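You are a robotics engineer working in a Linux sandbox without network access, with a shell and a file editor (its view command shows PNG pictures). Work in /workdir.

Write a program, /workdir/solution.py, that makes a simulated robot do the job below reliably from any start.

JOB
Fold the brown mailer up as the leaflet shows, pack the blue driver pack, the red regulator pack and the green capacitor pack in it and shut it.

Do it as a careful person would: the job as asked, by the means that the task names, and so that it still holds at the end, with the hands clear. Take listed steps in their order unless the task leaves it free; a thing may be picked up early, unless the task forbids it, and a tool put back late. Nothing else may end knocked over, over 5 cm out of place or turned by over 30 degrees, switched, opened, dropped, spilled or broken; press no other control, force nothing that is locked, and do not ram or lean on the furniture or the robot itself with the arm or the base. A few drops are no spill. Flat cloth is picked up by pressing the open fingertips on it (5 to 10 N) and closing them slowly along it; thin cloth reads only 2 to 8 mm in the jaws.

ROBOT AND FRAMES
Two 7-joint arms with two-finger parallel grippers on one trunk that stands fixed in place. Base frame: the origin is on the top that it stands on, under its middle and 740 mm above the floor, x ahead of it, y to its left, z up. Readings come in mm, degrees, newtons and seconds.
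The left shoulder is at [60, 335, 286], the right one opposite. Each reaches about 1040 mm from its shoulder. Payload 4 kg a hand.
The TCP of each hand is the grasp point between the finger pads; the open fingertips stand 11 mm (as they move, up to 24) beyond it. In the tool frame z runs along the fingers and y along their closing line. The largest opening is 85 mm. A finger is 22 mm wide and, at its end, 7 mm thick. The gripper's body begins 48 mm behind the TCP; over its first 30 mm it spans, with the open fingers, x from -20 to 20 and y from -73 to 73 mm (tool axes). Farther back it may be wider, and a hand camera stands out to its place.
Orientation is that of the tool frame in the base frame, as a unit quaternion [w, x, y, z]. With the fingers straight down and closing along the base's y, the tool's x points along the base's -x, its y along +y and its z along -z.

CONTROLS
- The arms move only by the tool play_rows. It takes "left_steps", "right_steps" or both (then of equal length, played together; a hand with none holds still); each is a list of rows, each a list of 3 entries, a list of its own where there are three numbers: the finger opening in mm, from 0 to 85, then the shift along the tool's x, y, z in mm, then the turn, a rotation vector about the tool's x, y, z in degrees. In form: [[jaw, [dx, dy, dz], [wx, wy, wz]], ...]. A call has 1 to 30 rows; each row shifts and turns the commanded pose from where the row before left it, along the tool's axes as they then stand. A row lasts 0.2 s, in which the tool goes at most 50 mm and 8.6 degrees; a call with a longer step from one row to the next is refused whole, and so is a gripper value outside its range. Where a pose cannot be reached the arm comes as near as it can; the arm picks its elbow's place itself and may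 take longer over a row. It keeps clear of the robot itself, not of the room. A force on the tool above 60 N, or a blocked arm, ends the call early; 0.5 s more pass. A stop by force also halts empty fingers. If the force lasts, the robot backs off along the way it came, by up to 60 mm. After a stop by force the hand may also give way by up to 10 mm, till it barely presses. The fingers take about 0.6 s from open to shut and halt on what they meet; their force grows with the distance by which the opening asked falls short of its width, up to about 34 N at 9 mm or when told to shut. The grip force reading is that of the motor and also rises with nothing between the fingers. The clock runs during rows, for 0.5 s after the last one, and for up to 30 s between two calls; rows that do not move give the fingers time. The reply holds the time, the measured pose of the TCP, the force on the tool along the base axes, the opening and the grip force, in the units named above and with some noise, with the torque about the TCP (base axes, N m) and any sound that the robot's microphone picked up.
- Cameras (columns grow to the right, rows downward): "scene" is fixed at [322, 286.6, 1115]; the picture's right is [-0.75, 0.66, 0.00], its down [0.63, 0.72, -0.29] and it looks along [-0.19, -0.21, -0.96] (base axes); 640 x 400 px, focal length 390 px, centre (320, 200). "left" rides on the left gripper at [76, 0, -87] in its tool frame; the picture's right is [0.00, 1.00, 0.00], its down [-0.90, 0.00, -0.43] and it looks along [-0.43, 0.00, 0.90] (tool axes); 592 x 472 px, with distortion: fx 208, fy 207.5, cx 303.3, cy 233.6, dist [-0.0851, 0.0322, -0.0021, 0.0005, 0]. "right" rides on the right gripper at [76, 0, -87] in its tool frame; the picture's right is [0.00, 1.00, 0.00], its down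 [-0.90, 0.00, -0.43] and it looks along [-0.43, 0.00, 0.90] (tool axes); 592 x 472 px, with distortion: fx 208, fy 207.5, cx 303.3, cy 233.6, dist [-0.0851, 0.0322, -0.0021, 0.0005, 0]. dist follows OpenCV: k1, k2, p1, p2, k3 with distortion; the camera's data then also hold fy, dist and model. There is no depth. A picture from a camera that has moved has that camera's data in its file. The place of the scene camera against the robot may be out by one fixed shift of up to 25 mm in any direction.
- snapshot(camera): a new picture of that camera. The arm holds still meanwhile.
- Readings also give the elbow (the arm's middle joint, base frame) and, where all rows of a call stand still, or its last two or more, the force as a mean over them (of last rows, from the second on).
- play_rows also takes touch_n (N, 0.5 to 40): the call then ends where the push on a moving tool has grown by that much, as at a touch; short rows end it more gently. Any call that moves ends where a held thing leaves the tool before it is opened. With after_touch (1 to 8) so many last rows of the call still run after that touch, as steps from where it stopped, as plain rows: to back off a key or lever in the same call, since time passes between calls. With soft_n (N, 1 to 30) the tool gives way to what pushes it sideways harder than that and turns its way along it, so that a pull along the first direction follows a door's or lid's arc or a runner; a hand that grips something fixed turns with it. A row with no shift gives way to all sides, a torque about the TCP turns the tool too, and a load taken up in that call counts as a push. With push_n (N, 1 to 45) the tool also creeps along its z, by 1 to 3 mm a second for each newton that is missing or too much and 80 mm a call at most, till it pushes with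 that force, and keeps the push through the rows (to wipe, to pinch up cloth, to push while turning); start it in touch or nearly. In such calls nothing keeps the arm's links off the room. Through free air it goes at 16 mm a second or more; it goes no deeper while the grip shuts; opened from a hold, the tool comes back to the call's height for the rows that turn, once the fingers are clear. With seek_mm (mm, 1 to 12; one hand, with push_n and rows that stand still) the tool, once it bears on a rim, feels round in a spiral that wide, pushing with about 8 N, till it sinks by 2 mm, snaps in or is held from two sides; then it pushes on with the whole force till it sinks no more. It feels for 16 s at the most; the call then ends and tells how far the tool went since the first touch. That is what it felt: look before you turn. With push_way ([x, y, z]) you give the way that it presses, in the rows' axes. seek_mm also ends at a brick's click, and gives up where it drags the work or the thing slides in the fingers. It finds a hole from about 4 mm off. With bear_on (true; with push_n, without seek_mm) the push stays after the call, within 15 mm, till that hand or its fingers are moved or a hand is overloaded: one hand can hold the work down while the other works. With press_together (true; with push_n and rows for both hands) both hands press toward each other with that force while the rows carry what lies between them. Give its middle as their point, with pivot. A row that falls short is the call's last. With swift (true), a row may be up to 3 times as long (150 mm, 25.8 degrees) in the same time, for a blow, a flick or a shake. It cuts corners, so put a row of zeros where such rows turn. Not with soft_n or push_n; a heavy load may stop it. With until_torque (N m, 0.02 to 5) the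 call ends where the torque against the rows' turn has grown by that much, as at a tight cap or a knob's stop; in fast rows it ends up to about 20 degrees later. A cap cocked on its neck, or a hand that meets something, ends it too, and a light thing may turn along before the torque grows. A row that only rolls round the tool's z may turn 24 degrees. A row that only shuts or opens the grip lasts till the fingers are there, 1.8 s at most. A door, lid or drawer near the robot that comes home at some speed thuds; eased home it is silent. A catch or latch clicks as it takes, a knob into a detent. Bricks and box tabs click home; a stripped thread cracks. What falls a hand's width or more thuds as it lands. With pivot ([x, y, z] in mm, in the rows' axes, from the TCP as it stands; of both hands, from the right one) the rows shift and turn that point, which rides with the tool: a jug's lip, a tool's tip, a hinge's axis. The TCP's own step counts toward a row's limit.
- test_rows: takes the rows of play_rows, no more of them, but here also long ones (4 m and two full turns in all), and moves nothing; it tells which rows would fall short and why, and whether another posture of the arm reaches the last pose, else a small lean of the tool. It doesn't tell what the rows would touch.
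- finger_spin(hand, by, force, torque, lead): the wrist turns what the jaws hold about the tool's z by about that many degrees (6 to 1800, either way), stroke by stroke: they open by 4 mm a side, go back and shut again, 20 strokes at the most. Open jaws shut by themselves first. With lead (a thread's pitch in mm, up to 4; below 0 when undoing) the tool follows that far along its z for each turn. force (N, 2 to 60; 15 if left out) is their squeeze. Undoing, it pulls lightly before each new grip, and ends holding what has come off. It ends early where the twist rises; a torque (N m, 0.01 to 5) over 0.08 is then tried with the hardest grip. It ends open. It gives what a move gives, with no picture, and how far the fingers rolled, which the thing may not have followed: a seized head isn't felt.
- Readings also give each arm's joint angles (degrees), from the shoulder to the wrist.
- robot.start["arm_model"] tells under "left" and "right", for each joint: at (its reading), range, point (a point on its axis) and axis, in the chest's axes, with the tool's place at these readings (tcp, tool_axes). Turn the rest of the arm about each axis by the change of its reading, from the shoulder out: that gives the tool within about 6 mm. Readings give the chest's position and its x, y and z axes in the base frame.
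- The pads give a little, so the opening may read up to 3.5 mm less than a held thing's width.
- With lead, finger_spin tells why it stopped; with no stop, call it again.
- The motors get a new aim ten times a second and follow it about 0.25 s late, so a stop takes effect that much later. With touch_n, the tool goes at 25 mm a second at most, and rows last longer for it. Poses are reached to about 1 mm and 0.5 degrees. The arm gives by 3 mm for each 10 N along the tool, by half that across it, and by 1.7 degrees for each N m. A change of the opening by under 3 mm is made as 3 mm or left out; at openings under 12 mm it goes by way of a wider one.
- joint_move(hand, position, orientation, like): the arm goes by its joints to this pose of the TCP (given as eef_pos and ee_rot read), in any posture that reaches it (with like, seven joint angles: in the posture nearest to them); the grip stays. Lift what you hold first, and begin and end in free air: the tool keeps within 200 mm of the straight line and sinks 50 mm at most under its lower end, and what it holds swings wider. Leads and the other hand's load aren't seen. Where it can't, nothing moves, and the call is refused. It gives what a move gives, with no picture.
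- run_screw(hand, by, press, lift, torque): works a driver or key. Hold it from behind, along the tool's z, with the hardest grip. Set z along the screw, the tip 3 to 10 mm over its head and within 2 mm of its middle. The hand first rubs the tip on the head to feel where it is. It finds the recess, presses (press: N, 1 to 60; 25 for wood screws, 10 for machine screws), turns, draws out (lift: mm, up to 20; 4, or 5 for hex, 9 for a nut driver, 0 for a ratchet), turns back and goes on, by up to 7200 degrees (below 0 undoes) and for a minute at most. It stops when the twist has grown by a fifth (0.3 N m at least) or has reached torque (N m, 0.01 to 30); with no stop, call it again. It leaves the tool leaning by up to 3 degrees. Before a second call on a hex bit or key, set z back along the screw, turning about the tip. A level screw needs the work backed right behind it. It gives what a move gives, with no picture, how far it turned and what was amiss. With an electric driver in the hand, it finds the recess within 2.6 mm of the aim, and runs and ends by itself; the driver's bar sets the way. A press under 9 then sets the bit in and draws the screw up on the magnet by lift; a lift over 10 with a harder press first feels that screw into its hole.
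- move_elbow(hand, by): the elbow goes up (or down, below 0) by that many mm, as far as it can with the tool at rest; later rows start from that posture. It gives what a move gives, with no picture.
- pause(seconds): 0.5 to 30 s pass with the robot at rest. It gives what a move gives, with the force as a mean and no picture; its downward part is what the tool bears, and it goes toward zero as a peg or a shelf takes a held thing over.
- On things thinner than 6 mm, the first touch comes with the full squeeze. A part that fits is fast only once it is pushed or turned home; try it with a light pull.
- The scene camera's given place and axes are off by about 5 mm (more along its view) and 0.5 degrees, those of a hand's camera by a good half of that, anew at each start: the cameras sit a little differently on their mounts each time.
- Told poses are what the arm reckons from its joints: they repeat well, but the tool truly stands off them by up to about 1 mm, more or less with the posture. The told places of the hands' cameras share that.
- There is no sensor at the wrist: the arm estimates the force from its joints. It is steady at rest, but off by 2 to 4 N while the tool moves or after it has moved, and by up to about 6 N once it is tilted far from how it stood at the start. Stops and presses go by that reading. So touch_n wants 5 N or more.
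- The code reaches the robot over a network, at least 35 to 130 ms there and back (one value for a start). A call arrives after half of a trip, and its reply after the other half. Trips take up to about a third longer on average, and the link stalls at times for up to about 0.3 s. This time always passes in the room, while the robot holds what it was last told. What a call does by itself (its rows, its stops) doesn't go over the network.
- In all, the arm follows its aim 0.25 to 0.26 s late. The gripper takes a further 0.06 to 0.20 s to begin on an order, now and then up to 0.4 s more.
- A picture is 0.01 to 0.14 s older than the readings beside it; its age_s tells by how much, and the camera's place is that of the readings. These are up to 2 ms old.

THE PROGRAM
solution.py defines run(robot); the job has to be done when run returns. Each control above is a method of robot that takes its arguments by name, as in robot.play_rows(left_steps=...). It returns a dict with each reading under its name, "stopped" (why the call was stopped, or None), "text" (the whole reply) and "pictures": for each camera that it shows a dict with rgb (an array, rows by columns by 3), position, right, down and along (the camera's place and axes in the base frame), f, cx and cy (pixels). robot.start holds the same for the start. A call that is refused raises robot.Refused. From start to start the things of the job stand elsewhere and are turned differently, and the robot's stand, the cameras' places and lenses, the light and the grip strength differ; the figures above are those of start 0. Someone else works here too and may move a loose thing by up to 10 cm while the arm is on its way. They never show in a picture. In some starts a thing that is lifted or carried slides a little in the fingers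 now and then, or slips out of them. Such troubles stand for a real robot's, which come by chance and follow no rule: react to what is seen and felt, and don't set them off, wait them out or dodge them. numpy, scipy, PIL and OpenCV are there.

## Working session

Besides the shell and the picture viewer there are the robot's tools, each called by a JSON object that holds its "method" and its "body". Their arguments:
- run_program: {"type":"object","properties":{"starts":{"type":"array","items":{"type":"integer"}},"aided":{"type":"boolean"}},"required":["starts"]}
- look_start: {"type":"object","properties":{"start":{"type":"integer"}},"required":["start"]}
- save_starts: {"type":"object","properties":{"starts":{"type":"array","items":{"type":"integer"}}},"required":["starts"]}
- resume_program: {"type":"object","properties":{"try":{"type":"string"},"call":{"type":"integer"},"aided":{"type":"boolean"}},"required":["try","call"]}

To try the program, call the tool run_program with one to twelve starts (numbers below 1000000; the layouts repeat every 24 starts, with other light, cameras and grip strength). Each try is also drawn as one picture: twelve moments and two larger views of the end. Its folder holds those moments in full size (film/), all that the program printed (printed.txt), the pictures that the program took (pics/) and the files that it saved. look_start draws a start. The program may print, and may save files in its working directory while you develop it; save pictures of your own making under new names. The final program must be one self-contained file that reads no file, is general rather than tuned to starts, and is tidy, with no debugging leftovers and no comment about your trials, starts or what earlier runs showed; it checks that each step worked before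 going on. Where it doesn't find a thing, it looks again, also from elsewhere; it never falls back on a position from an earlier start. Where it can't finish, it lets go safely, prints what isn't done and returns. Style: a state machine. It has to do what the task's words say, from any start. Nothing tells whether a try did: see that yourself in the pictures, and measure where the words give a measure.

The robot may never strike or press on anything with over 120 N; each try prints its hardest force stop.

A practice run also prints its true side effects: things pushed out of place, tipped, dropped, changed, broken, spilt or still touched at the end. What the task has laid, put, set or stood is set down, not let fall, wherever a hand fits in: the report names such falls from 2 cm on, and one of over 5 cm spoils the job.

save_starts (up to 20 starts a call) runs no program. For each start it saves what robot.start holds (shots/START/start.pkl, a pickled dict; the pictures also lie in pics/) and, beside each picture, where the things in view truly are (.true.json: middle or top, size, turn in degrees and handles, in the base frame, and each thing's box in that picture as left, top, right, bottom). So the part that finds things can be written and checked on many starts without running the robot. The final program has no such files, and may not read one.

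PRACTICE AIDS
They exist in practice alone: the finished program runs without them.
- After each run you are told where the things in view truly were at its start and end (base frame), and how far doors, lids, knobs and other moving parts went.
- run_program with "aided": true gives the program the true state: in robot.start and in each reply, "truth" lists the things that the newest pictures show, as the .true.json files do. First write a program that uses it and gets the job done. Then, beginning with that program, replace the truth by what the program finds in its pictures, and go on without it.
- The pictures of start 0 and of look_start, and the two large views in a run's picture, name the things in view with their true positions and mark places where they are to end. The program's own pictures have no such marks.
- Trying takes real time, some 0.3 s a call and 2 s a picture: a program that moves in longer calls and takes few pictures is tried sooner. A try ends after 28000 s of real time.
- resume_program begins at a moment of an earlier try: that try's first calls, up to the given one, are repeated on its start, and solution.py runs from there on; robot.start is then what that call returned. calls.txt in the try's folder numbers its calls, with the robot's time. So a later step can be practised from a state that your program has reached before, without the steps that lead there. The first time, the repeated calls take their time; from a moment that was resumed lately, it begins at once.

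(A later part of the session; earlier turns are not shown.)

```bash
cd /workdir; cat dev/g_plan.py
```

```text
# ---------------------------------------------------------------- choosing where and how to do a step

REGRIP_COST, PACK_COST = 300.0, 600.0
LEAST_SLACK, EASY_SLACK = 6.0, 18.0
SITE_STEP, SITE_TURN = 20.0, 7.5
UPPER_BALLS = 11


class Room:
    """What is known of the table: where it bears, how high things stand on it, and how far ahead the hands may go."""

    CELL, CORNER, SHAPE = 5.0, vec(-300, -1100), (220, 440)
    LEVEL, CLUTTER_HEIGHT = 15, 300

    def __init__(self, top, heights, far):
        self.support = self.CELL * (ndimage.distance_transform_edt(top) - ndimage.distance_transform_edt(~top))
        free = heights <= np.arange(0, 1.5 * self.CLUTTER_HEIGHT, self.LEVEL)[:, None, None]
        self.clear = np.int16(ndimage.distance_transform_edt(free, (self.LEVEL, self.CELL, self.CELL)))
        self.far, self.ends = float(far), (self.cells()[top, 1].min(), self.cells()[top, 1].max())

    @classmethod
    def mapped(cls, views, figures):
        """The table as the views show it. Whatever is not table, floor, robot or one of the figures is clutter,
        which reaches up to where some view sees the table past it."""
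        cells = cls.cells()
        table, floor = (mean_seen(seen_as(kind, views, cells), 0) for kind in ("table", "floor"))
        bare = ndimage.binary_opening(table > 0.3, iterations=4)
        top = cv2.fillConvexPoly(np.zeros(cls.SHAPE, np.uint8), cv2.convexHull(np.argwhere(bare)[:, ::-1]), 1) > 0
        spared = post_gap(cells) < 40
        for figure in figures:
            spared |= cKDTree(figure.points[:, :2]).query(cells[..., :2])[0] < (65 if figure.body is MAILER else 25)
        clutter = ndimage.binary_opening(~spared & ~(np.where(top, table, floor) > 0.3), np.ones((13, 13)))
        heights, rim = np.zeros(cls.SHAPE), clutter & ndimage.binary_dilation(bare, iterations=30)
        for z in range(0, cls.CLUTTER_HEIGHT, cls.LEVEL):
            solid = clutter.copy()
            solid[rim] = z == 0 or ~(seen_as("table", views, cells[rim] + z * EZ) > 0.8).any(0)
            heights[ndimage.binary_closing(solid, iterations=2) & clutter] = z + cls.LEVEL
        edge = cells[top, 0].max()
        walled = clutter[np.abs(cells[..., 0] - edge - 100) < cls.CELL].mean() > 0.7
        return cls(top, heights, edge if walled else edge + 330)

    @classmethod
    def cells(cls):
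        return np.dstack([cls.CORNER + cls.CELL * np.stack(np.indices(cls.SHAPE), -1), np.zeros(cls.SHAPE)])

    @classmethod
    def index(cls, points):
        i, j = (np.clip((points[..., k] - float(cls.CORNER[k])) / cls.CELL + 0.5, 0, cls.SHAPE[k] - 1).astype(np.int32)
                for k in (0, 1))
        return i * cls.SHAPE[1] + j

    def inside(self, points):
        """How far inside the table's edge these points are."""
        return self.support.take(self.index(points))

    def clutter_gap(self, points, radii=0.0):
        level = np.clip(points[..., 2] / self.LEVEL - 0.5, 0, len(self.clear) - 1).astype(np.int32)
        return np.minimum(self.clear.take(self.index(points) + level * self.support.size), self.far - points[..., 0]) - radii


def spots(centre, reach, step):
    """Points on the table's level, so far apart and within `reach` of the centre."""
    stride = round(step / Room.CELL)
    cells = Room.cells()[::stride, ::stride].reshape(-1, 3)
    return cells[(np.linalg.norm(cells - centre, axis=1) < reach) & (np.abs(cells[:, 0] - 250) < 400)]


def post_gap(points, radii=0.0, own=None):
    """Distance to the robot's mast and to the columns of its arms; the points' own arm counts up to its shoulder."""
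    x, y, z = np.moveaxis(points, -1, 0)
    apart = np.hypot(x, y) - 25 - np.float32(25) * (z - radii < 120)
    for hand in HANDS:
        column = np.hypot(x - 60, y - 330 * SIDE[hand]) - 52
        apart = np.minimum(apart, np.maximum(column, z - 345) if hand == own else column)
    return apart - radii


def pack_gap(name, place, points, radii=0.0):
    outside = np.maximum(np.abs(place.from_base(points) - PACKS[name][2] / 2 * EZ) - PACKS[name] / 2, 0)
    return np.sqrt(dot(outside, outside)) - radii


class Sites:
    """Many places of the mailer at once, as rows of x, y and turn."""

    def __init__(self, rows):
        self.rows = np.atleast_2d(np.asarray(rows, float))
        self.origins = np.float32(self.rows * (1, 1, 0))
        c, s = cos(self.rows[:, 2]), sin(self.rows[:, 2])
        self.axes = np.float32([[c, -s, 0 * c], [s, c, 0 * c], [0 * c, 0 * c, 0 * c + 1]]).transpose(2, 0, 1)

    def points(self, points):
        return np.float32(points) @ self.axes.transpose(0, 2, 1) + self.origins[:, None]


class Reach:
    """One hand's path at each of some sites: its slack, the joint angles, and the room that the arm takes."""

    def __init__(self, arm, room, path, sites):
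        at, axes = sampled(path)
        at, axes = sites.points(at), sites.axes[:, None] @ np.float32(axes)
        self.slack, self.joints, elbow, wrist = arm.follow(at, axes)
        rows = np.flatnonzero(self.slack >= LEAST_SLACK)
        balls = arm.balls(at[rows], axes[rows], elbow[rows], wrist[rows])
        free = np.minimum(room.clutter_gap(balls, ARM_BALLS).min((1, 2)),
                          post_gap(balls[:, :, 4:], ARM_BALLS[4:], arm.hand).min((1, 2)))
        self.slack[rows] = np.minimum(self.slack[rows], free / 2)
        self.balls = np.zeros((len(at), *balls.shape[1:]), np.float32)
        self.balls[rows] = balls
        self.lowest = int(at[0, :, 2].argmin())

    def gap_to(self, other, rows):
        """Between either arm and all of the other, which is at its lowest; the ways themselves keep
        the two grippers apart."""
        mine, theirs = self.balls[rows], other.balls[rows, other.lowest][:, None]
        upper, lower = slice(UPPER_BALLS), slice(UPPER_BALLS, None)
        return np.minimum(gap(mine[..., upper, :], ARM_BALLS[upper], theirs, ARM_BALLS),
                          gap(mine[..., lower, :], ARM_BALLS[lower], theirs[..., upper, :], ARM_BALLS[upper])).min(1)


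class Take:
    """A grasp of a loose pack by one hand, with a map of the distance to the room that the hand needs for it."""

    def __init__(self, grasp, hand, reach):
        self.grasp, self.hand = grasp, hand
        self.cost = 3 * (abs(grasp.tilt) + abs(grasp.skew)) + 25 * max(EASY_SLACK - reach.slack[0], 0)
        self.balls = reach.balls[0]

    def room_left(self, points):
        """Least distance from the hand to each set of the mailer's points."""
        near = (self.balls[:, :, 2] - ARM_BALLS < points[..., 2].max()) & (np.arange(len(self.balls)) % 2 == 0)[:, None]
        near[self.balls[:, -1, 2].argmin()] = True
        balls, radii = self.balls[near], np.broadcast_to(ARM_BALLS, near.shape)[near]
        apart, _ = cKDTree(np.column_stack([balls, np.sqrt(55 ** 2 - radii ** 2)])).query(
            np.concatenate([points, 0 * points[..., :1]], -1), distance_upper_bound=80)
        return apart.min(-1) - 55


class Plan:
    """The way, the hand that does the work, the drags (grip, places) before it, and the packs in the way."""

    def __init__(self, way, worker, drags, blocking):
        self.way, self.worker, self.drags, self.blocking = way, worker, drags, blocking


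class Planner:
    def __init__(self, arms, room, place, angles, packs):
        self.arms, self.room, self.place, self.angles = arms, room, place, angles
        self.here = Sites([place.x, place.y, place.yaw])
        cells = Room.cells()
        self.posts = post_gap(cells)
        self.packs = {name: pack_gap(name, at, cells) for name, at in packs.items()}
        self.points = footprint([angles])
        margins, apart = self.margins(self.here, self.points)
        self.allowed = np.minimum(margins - 3, 0)
        self.nearest = {name: min(18, apart[name][0] - 3) for name in apart}

    def margins(self, sites, points):
        """How well the mailer lies on the table and clears what stands there, and its distance to each pack."""
        corners = sites.points([(x, y, 0) for x in (-HALF_LENGTH, HALF_LENGTH) for y in (-HALF_WIDTH, HALF_WIDTH)])
        placed = sites.points(points)
        cells = Room.index(placed)
        return (np.column_stack([self.room.inside(corners).min(1) + 20,
                                 np.minimum(self.room.clear.take(cells), self.room.far - placed[..., 0]).min(1) - 15,
                                 self.posts.take(cells[:, points[:, 2] > 6]).min(1, initial=99) - 10]),
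                {name: apart.take(cells[:, points[:, 2] < 35]).min(1) for name, apart in self.packs.items()})

    def choices(self, sites, ways, points):
        """For each way and working hand: the cost of doing it at each site, and the packs that it would touch."""
        margins, apart = self.margins(sites, points)
        stands = np.flatnonzero((margins >= self.allowed).all(1))
        if len(stands) == 0:
            return
        count, sites, reaches = len(margins), Sites(sites.rows[stands]), {}

        def reach(hand, path):
            key = (hand, id(path[0]), len(path))
            if key not in reaches:
                reaches[key] = Reach(self.arms[hand], self.room, from_above(path), sites)
            return reaches[key]

        for way, worker in [(way, worker) for way in ways for worker in ([way.take.hand] if way.take else HANDS)]:
            work = reach(worker, way.work)
            borne = self.room.inside(sites.points([(x, y, 0) for x, y in [(0, 0), *way.feet]])).min(1) > 20
            slack = np.where(borne, work.slack, -1)
            rows = np.flatnonzero(slack >= LEAST_SLACK)
            if way.take and len(rows):
                rows = rows[way.take.room_left(sites.points(points[points[:, 2] > 8])[rows]) > 6]
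            for hold in way.holds:
                if len(rows):
                    held = reach(OTHER[worker], hold)
                    rows = rows[held.slack[rows] >= LEAST_SLACK]
                    slack[rows] = np.minimum.reduce([slack[rows], held.slack[rows], work.gap_to(held, rows) / 2])
                    rows = rows[slack[rows] >= LEAST_SLACK]
            if len(rows):
                balls, radii = work.balls[rows, :, 8:], ARM_BALLS[8:]
                cells, over = Room.index(balls), np.maximum(balls[..., 2] - 22, 0)
                hits = {name: apart[name] < self.nearest[name] for name in self.packs}
                for name, field in self.packs.items():
                    hits[name][stands[rows]] |= (np.hypot(field.take(cells), over) - radii).min((1, 2)) < 8
                cost = np.full(count, np.inf)
                cost[stands[rows]] = (way.take.cost if way.take else 0) + 25 * np.maximum(EASY_SLACK - slack[rows], 0)
                yield way, worker, cost + PACK_COST * sum(hits.values()), hits

    def grid(self):
        """The sites that the mailer could be slid to, with their numbers on a lattice through its place."""
        x, y = (start + SITE_STEP * np.arange(np.floor((min(low, start) - start) / SITE_STEP),
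                                              np.ceil((max(high, start) - start) / SITE_STEP) + 1)
                for start, low, high in ((self.place.x, 130, 450), (self.place.y, -300, 300)))
        rows = np.stack(np.meshgrid(x, y, self.place.yaw + np.arange(0, 360, SITE_TURN), indexing="ij"), -1)
        near = self.room.inside(rows) > min(40, self.room.inside(self.place.origin) - 1)
        margins, apart = self.margins(Sites(rows[near]), self.points)
        near[near] = stands = (margins >= self.allowed).all(1)
        numbers = np.full(near.shape, -1)
        numbers[near] = np.arange(near.sum())
        return Sites(rows[near]), numbers, {name: apart[name][stands] < self.nearest[name] for name in apart}

    def gripping(self, grip, sites):
        """The slack of a grip at each site, and the angles of the joints from the elbow on."""
        reaches = [Reach(self.arms[hand], self.room, [way_up(path[0])[-1], path[-1]], sites) for hand, path in grip.items()]
        slack = np.min([reach.slack for reach in reaches], 0)
        if len(reaches) == 2:
            rows = np.flatnonzero(slack >= LEAST_SLACK)
            slack[rows] = np.minimum(slack[rows], reaches[0].gap_to(reaches[1], rows) / 2)
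        return slack, np.hstack([reach.joints[:, -1, 3:] for reach in reaches])

    def grips(self, packed):
        """The ways to hold the mailer for sliding it."""
        if self.angles["lid"] > 15:
            return []
        if self.angles["front"] < 60:
            cages = [dict(zip(HANDS, cage)) for cage in CAGES]
            return [cage for cage in cages if self.gripping(cage, self.here)[0][0] >= LEAST_SLACK][:10]
        return [{hand: path} for path in (SHALLOW_PINCHES if packed else DEEP_PINCHES).values() for hand in HANDS]

    def routes(self, sites, numbers, touched, grips):
        """Least cost of getting to each site with each grip (the last layer: with none), and the way back."""
        count, start = len(sites.rows), int(np.abs(sites.rows - self.here.rows).sum(1).argmin())
        pairs = np.vstack([np.column_stack([a.ravel(), b.ravel()]) for a, b in
                           ((numbers[:-1], numbers[1:]), (numbers[:, :-1], numbers[:, 1:]), (numbers, np.roll(numbers, 1, 2)))])
        pairs = pairs[(pairs >= 0).all(1)]
        pairs = np.vstack([pairs, pairs[:, ::-1]])
        hits = sum(touched.values()) + np.zeros(count)
        weights = SITE_STEP + PACK_COST * np.maximum(hits[pairs[:, 1]] - hits[pairs[:, 0]], 0)
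        free, edges, usable = len(grips) * count, [], []
        for layer, grip in enumerate(grips):
            slack, joints = self.gripping(grip, sites)
            able = slack >= LEAST_SLACK
            kept = able[pairs].all(1) & (np.abs(joints[pairs[:, 0]] - joints[pairs[:, 1]]).max(1) < 40)
            strain = np.maximum(EASY_SLACK - slack[pairs[kept, 1]], 0)
            nodes = np.flatnonzero(able)
            edges += [np.column_stack([pairs[kept] + layer * count, weights[kept] + strain]),
                      np.column_stack([nodes + free, nodes + layer * count, np.full(len(nodes), REGRIP_COST)]),
                      np.column_stack([nodes + layer * count, nodes + free, np.ones(len(nodes))])]
            usable.append(able)
        edges = np.vstack(edges)
        graph = sparse.csr_matrix((edges[:, 2], edges[:, :2].T.astype(int)), shape=(free + count,) * 2)
        cost, before = dijkstra(graph, indices=start + free, return_predecessors=True)
        return cost.reshape(-1, count), before, usable

    def plan(self, ways, shapes, grips):
        """The cheapest way to do a step, here or wherever the mailer can be slid to."""
        points = footprint([{**self.angles, **shape} for shape in shapes])

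        def layer_of(way, worker):
            grip = {OTHER[worker]: way.holds[0]} if way.holds else None
            return next((i for i, g in enumerate(grips) if same_grip(g, grip)), len(grips))

        best = (np.inf, None)
        for way, worker, cost, hits in self.choices(self.here, ways, points):
            if cost[0] < best[0]:
                best = (cost[0], Plan(way, worker, [], [n for n in hits if hits[n][0]]))
        if best[0] < 200 or not grips:
            return best[1]
        sites, numbers, touched = self.grid()
        reached, before, usable = self.routes(sites, numbers, touched, grips)
        order = np.argsort(reached[-1])
        order = order[np.isfinite(reached[-1][order])]
        best = (np.inf,)
        for batch in np.array_split(order, len(order) // 800 + 1):
            if len(batch) == 0 or reached[-1][batch[0]] > best[0]:
                break
            for way, worker, cost, hits in self.choices(Sites(sites.rows[batch]), ways, points):
                layer = layer_of(way, worker)
                total = cost + reached[layer][batch] + REGRIP_COST * bool(way.holds and layer == len(grips))
                i = int(total.argmin())
                if total[i] < best[0]:
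                    best = (total[i], way, worker, layer * len(sites.rows) + batch[i], [n for n in hits if hits[n][i]])
        if best[0] == np.inf:
            return None
        _, way, worker, node, blocking = best
        trail = []
        while node >= 0:
            trail.insert(0, divmod(node, len(sites.rows)))
            node = before[node]
        blocking = [name for name, hit in touched.items() if any(hit[site] for _, site in trail)] + blocking
        clear = ~np.any([np.zeros(len(sites.rows), bool), *touched.values()], 0)
        drags = []
        for layer, run in groupby(trail, key=lambda step: step[0]):
            rows = sites.rows[[site for _, site in run]]
            if len(rows) > 1:
                drags.append((grips[layer], straightened(rows, sites.rows[usable[layer] & clear])))
        return Plan(way, worker, drags, blocking)


def footprint(shapes):
    """The points that the mailer takes up in all these shapes, thinned out."""
    points = np.vstack([mailer_points(shape) for shape in shapes])
    cells = np.column_stack([np.rint(points[:, :2] / 8), np.digitize(points[:, 2], (6, 35))])
    return points[np.unique(cells, axis=0, return_index=True)[1]]


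def same_grip(a, b):
    return bool(a and b) and a.keys() == b.keys() and all(a[hand] is b[hand] for hand in a)


def lattice(rows, start):
    steps = np.rint((rows - start) / vec(SITE_STEP, SITE_STEP, SITE_TURN)).astype(int)
    return {(i, j, k % round(360 / SITE_TURN)) for i, j, k in steps}


def straightened(rows, allowed):
    """A lattice route cut short wherever a straight slide stays on allowed sites, as closely spaced places."""
    rows = np.column_stack([rows[:, :2], np.unwrap(rows[:, 2], period=360)])
    allowed, places, i = lattice(allowed, rows[0]), [], 0
    while i < len(rows) - 1:
        j = next(j for j in range(len(rows) - 1, i, -1)
                 if j == i + 1 or lattice(np.linspace(rows[i], rows[j], 3 * (j - i)), rows[0]) <= allowed)
        length = np.linalg.norm(rows[j, :2] - rows[i, :2]) / 16 + abs(rows[j, 2] - rows[i, 2]) / 6
        places += [Place(*row) for row in np.linspace(rows[i], rows[j], int(length) + 2)[1:]]
        i = j
    return places
```

```bash
cd /workdir; cat dev/h_job.py
```

```text
# ---------------------------------------------------------------- the robot at the table

STATIONS = ((340, 400), (290, 110))
SURVEY_HEIGHT, EYE_HEIGHT = 470.0, 440.0
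CAMERA_PLACE = vec(76, 0, -87)


class Bench:
    """What the robot believes about the things on the table, and the moves that all steps share."""

    def __init__(self, robot):
        self.hands = Hands(robot)
        self.arms = {hand: Arm(hand, robot.start) for hand in HANDS}
        self.cameras = {hand: Camera() for hand in HANDS}
        self.room = self.place = self.holding = self.fetching = self.just_found = None
        self.angles, self.outcomes = dict.fromkeys(PANELS, 0.0), [{}]
        self.loose, self.packed, self.latched, self.visits = {}, set(), set(), Counter()

    def balls(self, hand, path):
        at, axes = sampled(path)
        slack, joints, elbow, wrist = self.arms[hand].follow(at[None], axes[None])
        return slack[0], joints[0], self.arms[hand].balls(at, axes, elbow[0], wrist[0])

    def present_balls(self, hand):
        pose, arm = self.hands.pose(hand), self.arms[hand]
        return arm.balls(pose.at, pose.axes, np.array(self.hands.reading[hand + "_elbow"]),
                         pose.at - arm.tool * pose.axes[:, 2])

    def rise(self, hand):
        if self.hands.aim[hand].at[2] < CLEAR_HEIGHT - 10:
            self.hands.go(hand, way_up(self.hands.aim[hand]))

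    def nearest(self, hand, poses):
        """Of these poses, the one within easy reach that the joints get to soonest."""
        at, axes = np.array([[p.at] for p in poses]), np.array([[p.axes] for p in poses])
        slack, joints, _, _ = self.arms[hand].follow(at, axes)
        strain = 20 * np.maximum(EASY_SLACK - slack, 0) + 5 * np.abs(joints[:, 0, 2])
        best = np.argmin(np.abs(joints[:, 0] - self.hands.joints(hand)).max(1) + strain)
        return poses[best], joints[best, 0]

    def stand_aside(self, hand):
        spot = vec(400, 430 * SIDE[hand], CLEAR_HEIGHT + 40)
        self.rise(hand)
        if np.linalg.norm(self.hands.pose(hand).at - spot) > 20:
            poses = [Pose(spot, upright((cos(a), sin(a))), 0) for a in range(0, 360, 30)]
            self.hands.joint_move(hand, *self.nearest(hand, poses))

    def make_way(self, hand, path):
        """Sends the other hand aside if it is idle and near this hand's way."""
        other = OTHER[hand]
        if other not in (self.holding or {}):
            _, _, balls = self.balls(hand, [self.hands.aim[hand].raised(CLEAR_HEIGHT), *path])
            if (gap(balls, ARM_BALLS, self.present_balls(other), ARM_BALLS).min() < 50
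                    or SIDE[other] * (self.hands.pose(other).at[1] - path[0].at[1]) < 100):
                self.stand_aside(other)

    def travel(self, hand, pose, joints):
        """Through the free air over the table; by way of the place aside if the robot finds no direct way."""
        self.rise(hand)
        self.make_way(hand, [pose])
        try:
            self.hands.joint_move(hand, pose, joints)
        except Trouble:
            for idle in set(HANDS) - set(self.holding or {}):
                self.stand_aside(idle)
            self.hands.joint_move(hand, pose, joints)

    def hover(self, hand, path):
        """Takes the hand over the beginning of a path, in the posture that suits all of it."""
        path = from_above(path)
        self.make_way(hand, path)
        for joints in postures(self.balls(hand, path)[1][0]):
            self.travel(hand, path[0], joints)
            if self.hands.joints_allow(hand, [Pose(at, axes, 0) for at, axes in zip(*sampled(path))]):
                return
        raise Trouble(f"the joints of the {hand} arm do not allow the move")

    # -- looking

    def view(self, hand):
        if not self.hands.laden and self.hands.aim[hand].jaw < 85:
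            self.hands.go(hand, [self.hands.aim[hand].moved(jaw=85, rows=3)])
        picture, other = self.hands.look(hand), OTHER[hand]
        arms = {arm: np.column_stack([self.present_balls(arm), ARM_BALLS]) for arm in HANDS}
        return View(picture, self.cameras[hand], np.vstack([
            POST_BALLS, arms[hand][:8], gripper_balls(self.hands.pose(hand), self.hands.laden),
            arms[other], gripper_balls(self.hands.pose(other), False)]))

    def look_around(self, hand, x, y):
        """Four views from one station, with the hand rolled by a quarter turn between them."""
        spot = vec(x, y, SURVEY_HEIGHT)
        out = bearing(*(spot - self.arms[hand].shoulder)[1::-1])
        poses = [Pose(spot, upright((cos(out + a), sin(out + a))), 85) for a in (-135, -45, 45, 135)]
        first, joints = self.nearest(hand, [poses[0], poses[-1]])
        self.travel(hand, first, joints)
        views = [self.view(hand)]
        for pose in poses[1:] if first is poses[0] else poses[-2::-1]:
            self.hands.go(hand, [pose], swing=23)
            views.append(self.view(hand))
        return views

    def look_everywhere(self, attempt):
        """Views of the whole table, from other stations at each attempt."""
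        ahead, aside = ((0, 0), (60, -50), (-40, 30))[attempt % 3]
        for hand in HANDS:
            self.rise(hand)
        return [view for x, y in STATIONS for hand in HANDS
                for view in self.look_around(hand, x + ahead, (y + aside) * SIDE[hand])]

    def look_at(self, point, ahead):
        """Views of a point from so far ahead of it, one by each hand that can get to its own side of it."""
        middle = np.clip(point[1], self.room.ends[0] + 150, self.room.ends[1] - 150)
        goals = {}
        for hand in HANDS:
            eye = vec(np.clip(point[0] + ahead, 200, 470), middle + 150 * SIDE[hand], EYE_HEIGHT)
            out = (eye - point) * (1, 1, 0) + 0.1 * EX
            tilt = lean(out, min(bearing(np.linalg.norm(out), EYE_HEIGHT), 24))
            poses = [Pose(eye - axes @ CAMERA_PLACE, axes, 85)
                     for axes in (tilt @ upright((cos(a), sin(a))) for a in range(0, 360, 30))]
            poses = [pose for pose in poses if pose.at[0] > 165 and SIDE[hand] * (pose.at[1] - middle) > 105
                     and Reach(self.arms[hand], self.room, [pose, pose], Sites([0, 0, 0])).slack[0] >= LEAST_SLACK]
            if poses:
                goals[hand] = self.nearest(hand, poses)
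        for hand in sorted(goals, key=lambda hand: SIDE[hand] * (self.hands.pose(hand).at[1] - middle)):
            self.travel(hand, *goals[hand])
        return [self.view(hand) for hand in goals]

    def figure(self, angles=()):
        return Figure(MAILER, self.place, {**self.angles, **dict(angles)})

    def expect(self, hope, *others):
        """Notes the creases that the coming step should bend, and how else it might end."""
        self.outcomes = [hope, {name: self.angles[name] for name in hope}, *others]

    def mailer_in(self, views, reach):
        """The mailer as these views show it, sought within `reach` of where it was; None if they do not."""
        figure = unfolded(self.figure(), views, self.outcomes)
        if not figure.borne_out(views, 0.8):
            found = [located(self.figure(outcome), views, spots(self.place.origin, reach, 15), range(0, 360, 6))
                     for outcome in self.outcomes]
            place = max(found, key=lambda trial: trial.score(views)).place
            moved = unfolded(Figure(MAILER, place, self.angles), views, self.outcomes)
            figure = max(figure, moved, key=lambda trial: trial.score(views))
        return figure if figure.borne_out(views, 0.72) else None

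    def inspect(self):
        """Finds the mailer and the angles of its creases; whatever is not as hoped gets a second look."""
        views = self.look_at(self.place.origin, 40)
        figure = self.mailer_in(views, 150)
        if figure is None or any(abs(figure.angles[name] - angle) > 12 for name, angle in self.outcomes[0].items()):
            views += self.look_at((figure or self).place.origin, 180 if self.place.x < 340 else -140)
            figure = self.mailer_in(views, 150)
        if figure is None:
            views = self.look_everywhere(self.visits["recover"])
            figure = self.mailer_in(views, 600)
        if figure is None:
            raise Trouble("the mailer is not to be seen")
        self.place, self.angles, self.outcomes = figure.place, squared(figure.angles), [{}]
        for name in self.loose:
            self.see_pack(name, views, 130, 0.75)
        return views

    def confirm(self, hand):
        """Looks whether the mailer still lies where the step was planned for, and takes up small shifts."""
        views = [self.view(hand)]
        figure = fitted(self.figure(), views, dict.fromkeys(loose_creases(self.angles), 2.0), place_doubt=4.0)
        share, count = figure.support(views)
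        if count > 30:
            if share < 0.55 or not figure.place.near(self.place, 15, 6):
                raise Trouble("the mailer is not where it was")
            self.place = figure.place

    def see_pack(self, name, views, reach, share=0.6):
        """Seeks a loose pack where it was and then within `reach` of there, and says whether it was found."""
        known = self.loose.get(name, Place(250, 0, 0))
        figure = fitted(pack_figure(name, known), views, {}, reaches=(4, 3, 2), place_doubt=2.0)
        if name not in self.loose or not figure.borne_out(views, 0.8):
            figure = located(figure, views, spots(known.origin, reach, 10), range(0, 180, 12))
            if not (figure.borne_out(views, share) and figure.colourful(views)):
                return False
        self.loose[name] = Place(figure.place.x, figure.place.y, known.yaw + wrap(2 * (figure.place.yaw - known.yaw)) / 2)
        return True

    def see_packed(self, name, views):
        """Counts a pack as packed if enough of its colour shows inside the mailer, and says whether it does."""
        length, width, height = PACKS[name]
        inside = self.place.to_base(list(product(range(-80, 81, 4), range(-48, 49, 4), [BERTHS[name][3] + height])))
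        colour = "pale green" if name == "green" else name
        if 16 * np.nansum(seen_as(colour, views, inside), 1).max() > 0.2 * length * width:
            del self.loose[name]
            self.packed.add(name)
        return name in self.packed

    def find_pack(self, name):
        """Looks for a pack that got away: where it was last, in the mailer, and then all over the table."""
        if not (self.see_pack(name, self.look_at(self.loose[name].origin, 60), 200)
                or self.latched and self.see_packed(name, self.look_at(self.place.origin, 130))
                or self.see_pack(name, self.look_everywhere(self.visits["recover"]), 1500)):
            raise Trouble(f"the {name} pack is not to be seen")
        self.just_found = name

    # -- holding the mailer

    def follow(self, hand, path, step=15.0, swing=8.0):
        """Plays a path that is given in the mailer's frame; the way to its beginning is through free air."""
        path = self.place.poses(path)
        self.approach(hand, path[0])
        self.hands.go(hand, path, step, swing)

    def approach(self, hand, pose):
        aim = self.hands.aim[hand]
        if np.linalg.norm(pose.at - aim.at) > 60:
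            self.hands.go(hand, [pose.raised(min(200, aim.at[2])), pose])

    def withdraw(self, hand, jaw):
        opened = self.hands.aim[hand].moved(jaw=jaw, rows=4 if jaw else 1)
        away = [opened.back(75), *way_up(opened.back(75))]
        self.make_way(hand, away)
        self.hands.go(hand, [opened, *away])

    def let_go(self):
        for hand, path in (self.holding or {}).items():
            if self.hands.aim[hand].at[2] < CLEAR_HEIGHT - 10:
                self.withdraw(hand, path[0].jaw)
        self.holding = None

    def back_off(self):
        """Takes both hands out of the work, the one that holds the mailer last."""
        if self.hands.laden:
            self.put_back()
        for hand in HANDS:
            aim = self.hands.aim[hand]
            if hand not in (self.holding or {}) and aim.at[2] < CLEAR_HEIGHT - 10:
                self.withdraw(hand, aim.jaw if self.hands.width(hand) < aim.jaw + 1 else min(self.hands.width(hand) + 25, 85))
        self.let_go()

    def take_hold(self, grip):
        """Holds the mailer as `grip` says (a path for each hand in it), unless that is so already."""
        if same_grip(grip, self.holding):
            return
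        self.let_go()
        for hand, path in grip.items():
            self.hover(hand, self.place.poses(path))
            self.confirm(hand)
            self.holding = {**(self.holding or {}), hand: path}
            self.follow(hand, path, 12)
            if path[-1].jaw < path[0].jaw and not 1.0 < self.hands.width(hand) < 9.0:
                raise Trouble("the fingers did not get the card")
        self.holding = grip

    def check_bearing(self, hand):
        if self.hands.force(hand)[2] < 10:
            raise Trouble("the holding hand does not bear on the mailer")

    def drag(self, grip, places):
        self.take_hold(grip)
        stopped = self.hands.play({hand: [place.poses([path[-1].moved()])[0] for place in places]
                                   for hand, path in grip.items()})
        hand, path = next(iter(grip.items()))
        pose = self.hands.pose(hand)
        spin = pose.axes @ path[-1].axes.T
        yaw = np.degrees(np.arctan2(spin[1, 0], spin[0, 0]))
        self.place = Place(*(pose.at - turn(EZ, yaw) @ path[-1].at)[:2], yaw) if stopped else places[-1]
        if stopped:
            raise Trouble(stopped)

    def plan(self, ways, shapes=({},)):
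        planner = Planner(self.arms, self.room, self.place, self.angles, self.loose)
        return planner.plan(ways, shapes, planner.grips(self.packed))

    def prepare(self, ways, shapes=({},)):
        """Clears the way, slides the mailer to where the step can be done, takes hold of it, and brings
        the working hand over it. Returns the way chosen and that hand."""
        for _ in range(5):
            plan = self.plan(ways, shapes)
            if plan is None:
                raise Trouble("no place was found where the arms can do this")
            if not plan.blocking:
                break
            self.set_aside(plan.blocking[0], [place.origin for _, places in plan.drags for place in places])
        else:
            raise Trouble("packs keep lying in the way")
        for grip, places in plan.drags:
            self.drag(grip, places)
        if plan.way.holds:
            self.take_hold({OTHER[plan.worker]: plan.way.holds[0]})
            self.expect(plan.way.held)
            self.angles.update(plan.way.held)
            self.hover(plan.worker, self.place.poses(plan.way.work))
            self.confirm(plan.worker)
        else:
            self.let_go()
        return plan.way, plan.worker

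    # -- packs

    def able(self, hand, path, sites):
        return Reach(self.arms[hand], self.room, from_above(path), sites).slack

    def takes(self, choices):
        """Those of the grasps that a hand can reach."""
        place = self.loose[choices[0].name]
        reaches = [(grasp, hand, Reach(self.arms[hand], self.room, from_above(grasp.take), Sites([place.x, place.y, place.yaw])))
                   for grasp in choices for hand in HANDS]
        return [Take(grasp, hand, reach) for grasp, hand, reach in reaches if reach.slack[0] >= LEAST_SLACK]

    def unhindered(self, takes):
        """Those of the takes that keep clear of the mailer, which is slid away first if there are none."""
        for _ in range(2):
            card = self.place.to_base(mailer_points(self.angles))
            clear = [take for take in takes if card[:, 2].max() < 9 or take.room_left(card[card[:, 2] > 8]) > 3]
            if clear or not takes:
                return clear
            plan = self.plan([Way([[Pose(vec(0, 0, CLEAR_HEIGHT), upright(EX), 0)]], take=take) for take in takes[:6]])
            for grip, places in plan.drags if plan else []:
                self.drag(grip, places)
            self.let_go()
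        return []

    def check_load(self):
        hand, grasp = self.fetching
        if abs(self.hands.width(hand) + 1.5 - grasp.width) > 5:
            raise Trouble(f"the fingers do not have the {grasp.name} pack")

    def pick(self, hand, grasp):
        name, self.fetching = grasp.name, (hand, grasp)
        planned = self.loose[name]
        self.hover(hand, planned.poses(grasp.take))
        self.approach(hand, planned.poses([grasp.take[0].moved((0, 0, 40))])[0])
        seen, self.just_found = self.see_pack(name, [self.view(hand)], 130) or name == self.just_found, None
        if not (seen and self.loose[name].near(planned, 25, 20)):
            raise Trouble(f"the {name} pack is not where it was")
        self.hands.go(hand, self.loose[name].poses(grasp.take), 25)
        self.check_load()
        self.hands.laden = True

    def carry_path(self, hand, start, goal):
        """A low way over the table that keeps the hand and its load off the mailer and the robot."""
        card = self.place.to_base(mailer_points(self.angles))
        spin = Rotation.from_matrix(goal.axes @ start.axes.T).as_rotvec(degrees=True)[2]
        middle = (start.at + goal.at) / 2
        vias = [middle, *self.place.to_base([(-150, -60, 0), (150, -60, 0)]), *[middle + shift * EX for shift in (80, 160)]]
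        best = (np.inf, None)
        for rise, via, swing in product((0, 50), vias, (spin, spin - 360 * np.sign(spin))):
            corners = np.array([start.at, vec(*via[:2], middle[2]), goal.at]) + rise * EZ
            lengths = np.cumsum([0, *np.linalg.norm(np.diff(corners, axis=0), axis=1)]) + np.arange(3)
            path = [Pose([np.interp(share * lengths[-1], lengths, c) for c in corners.T], turn(EZ, share * swing) @ start.axes, 0)
                    for share in np.linspace(0, 1, int(lengths[-1] / 40 + abs(swing) / 20) + 2)]
            slack, joints, balls = self.balls(hand, [start, *path, goal])
            load = np.array([p.at + 20 * p.axes[:, 2] for p in path])
            free = min(gap(balls, ARM_BALLS, card, 0).min(), post_gap(balls[:, 8:], ARM_BALLS[8:], hand).min(), post_gap(load, 55).min(),
                       self.room.clutter_gap(balls, ARM_BALLS).min(), self.room.clutter_gap(load, 55).min())
            low = load[np.abs(self.place.from_base(load)[:, :2]).max(1) > 40]
            free = min(free, gap(low, vec(52), card[card[:, 2] > 80], 0) if len(low) and (card[:, 2] > 80).any() else 99)
            overhang = np.maximum(30 - self.room.inside(load), 0).max()
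            cost = lengths[-1] + abs(swing) + 3 * rise + 10 * overhang
            if slack >= LEAST_SLACK / 2 and free > 3 and joints[:, 1].min() > 8 and cost < best[0]:
                best = (cost, [*path, goal])
        return best[1]

    def carry(self, hand, path):
        """Lifts the pack in the hand and takes it over the beginning of `path`."""
        start = self.hands.aim[hand].raised(path[0].at[2])
        self.hands.go(hand, [start], 30)
        route = self.carry_path(hand, start, path[0])
        if route is None:
            self.hover(hand, path)
            self.approach(hand, path[0])
        else:
            self.make_way(hand, route)
            self.hands.go(hand, route, 30)

    def set_down(self, hand, path, highest=14.0):
        """Lowers the pack until it touches, which may be so much above the expected height, and lets go."""
        over, down, opened, away = path
        self.hands.go(hand, [over])
        stopped = self.hands.play({hand: [down.moved((0, 0, -2))]}, 5, touch_n=8)
        if self.hands.width(hand) < 8 or stopped and self.hands.pose(hand).at[2] - down.at[2] > highest:
            raise Trouble("the pack did not get down to its place")
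        self.hands.laden = False
        self.hands.go(hand, [self.hands.aim[hand].moved(jaw=max(opened.jaw, self.hands.width(hand) + 8), rows=5), away], 25)
        self.rise(hand)

    def put_back(self):
        """Returns the pack to where it was taken from; one that is gone is sought under the hand."""
        hand, grasp = self.fetching
        if self.hands.width(hand) > 8:
            path = grasp.put(self.loose[grasp.name], 0)
            self.carry(hand, path)
            self.set_down(hand, path, np.inf)
        else:
            self.hands.laden = False
            self.loose[grasp.name] = Place(*self.hands.pose(hand).at[:2], 0)

    def set_aside(self, name, busy=()):
        """Moves a loose pack to a spot away from the work, from which a hand can take it nearly upright."""
        self.let_go()
        place = self.loose[name]
        takes = self.unhindered(self.takes(grasps(name, ALL_TILTS)) or self.takes(awkward_grasps(name)))
        rows = np.array(list(product(range(0, 500, 30), range(-600, 601, 30), range(0, 360, 30))), float)
        spots = np.column_stack([rows[:, :2], np.full(len(rows), 11)])
        card = self.place.to_base(mailer_points(self.angles))
        free = np.min([self.room.inside(spots) + 10, self.room.clutter_gap(spots) - 20, post_gap(spots) - 10,
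                       np.linalg.norm(spots[:, None, :2] - card[:, :2], axis=2).min(1) - 20,
                       *[pack_gap(other, at, spots) - 40 for other, at in self.loose.items() if other != name]], 0)
        busy = np.array([vec(250, 0, 0), self.place.origin, *busy])
        away = np.minimum(np.linalg.norm(spots[:, None] - busy, axis=2).min(1), 470)
        cost = 0.15 * np.linalg.norm(spots - place.origin, axis=1) + 0.1 * np.abs(wrap(rows[:, 2] - place.yaw)) - away
        keep = np.flatnonzero(free > 60)
        keep = keep[np.argsort(cost[keep])[:1500]]
        sites, best = Sites(rows[keep]), (np.inf,)
        again = np.max([self.able(hand, [g.shut], sites) for g in grasps(name, (0, 20, -20)) for hand in HANDS], 0)
        for take in takes:
            slack = np.minimum(self.able(take.hand, [take.grasp.shut], sites), again)
            total = np.where(slack >= LEAST_SLACK + 2, cost[keep] + take.cost / 3, np.inf)
            if total.min() < best[0]:
                best = (total.min(), take.hand, take.grasp, Place(*sites.rows[total.argmin()]))
        if best[0] == np.inf:
            raise Trouble(f"the {name} pack cannot be moved")
        _, hand, grasp, spot = best
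        path = grasp.put(spot, 0)
        self.pick(hand, grasp)
        self.carry(hand, path)
        self.set_down(hand, path)
        self.loose[name], self.fetching = spot, None
```

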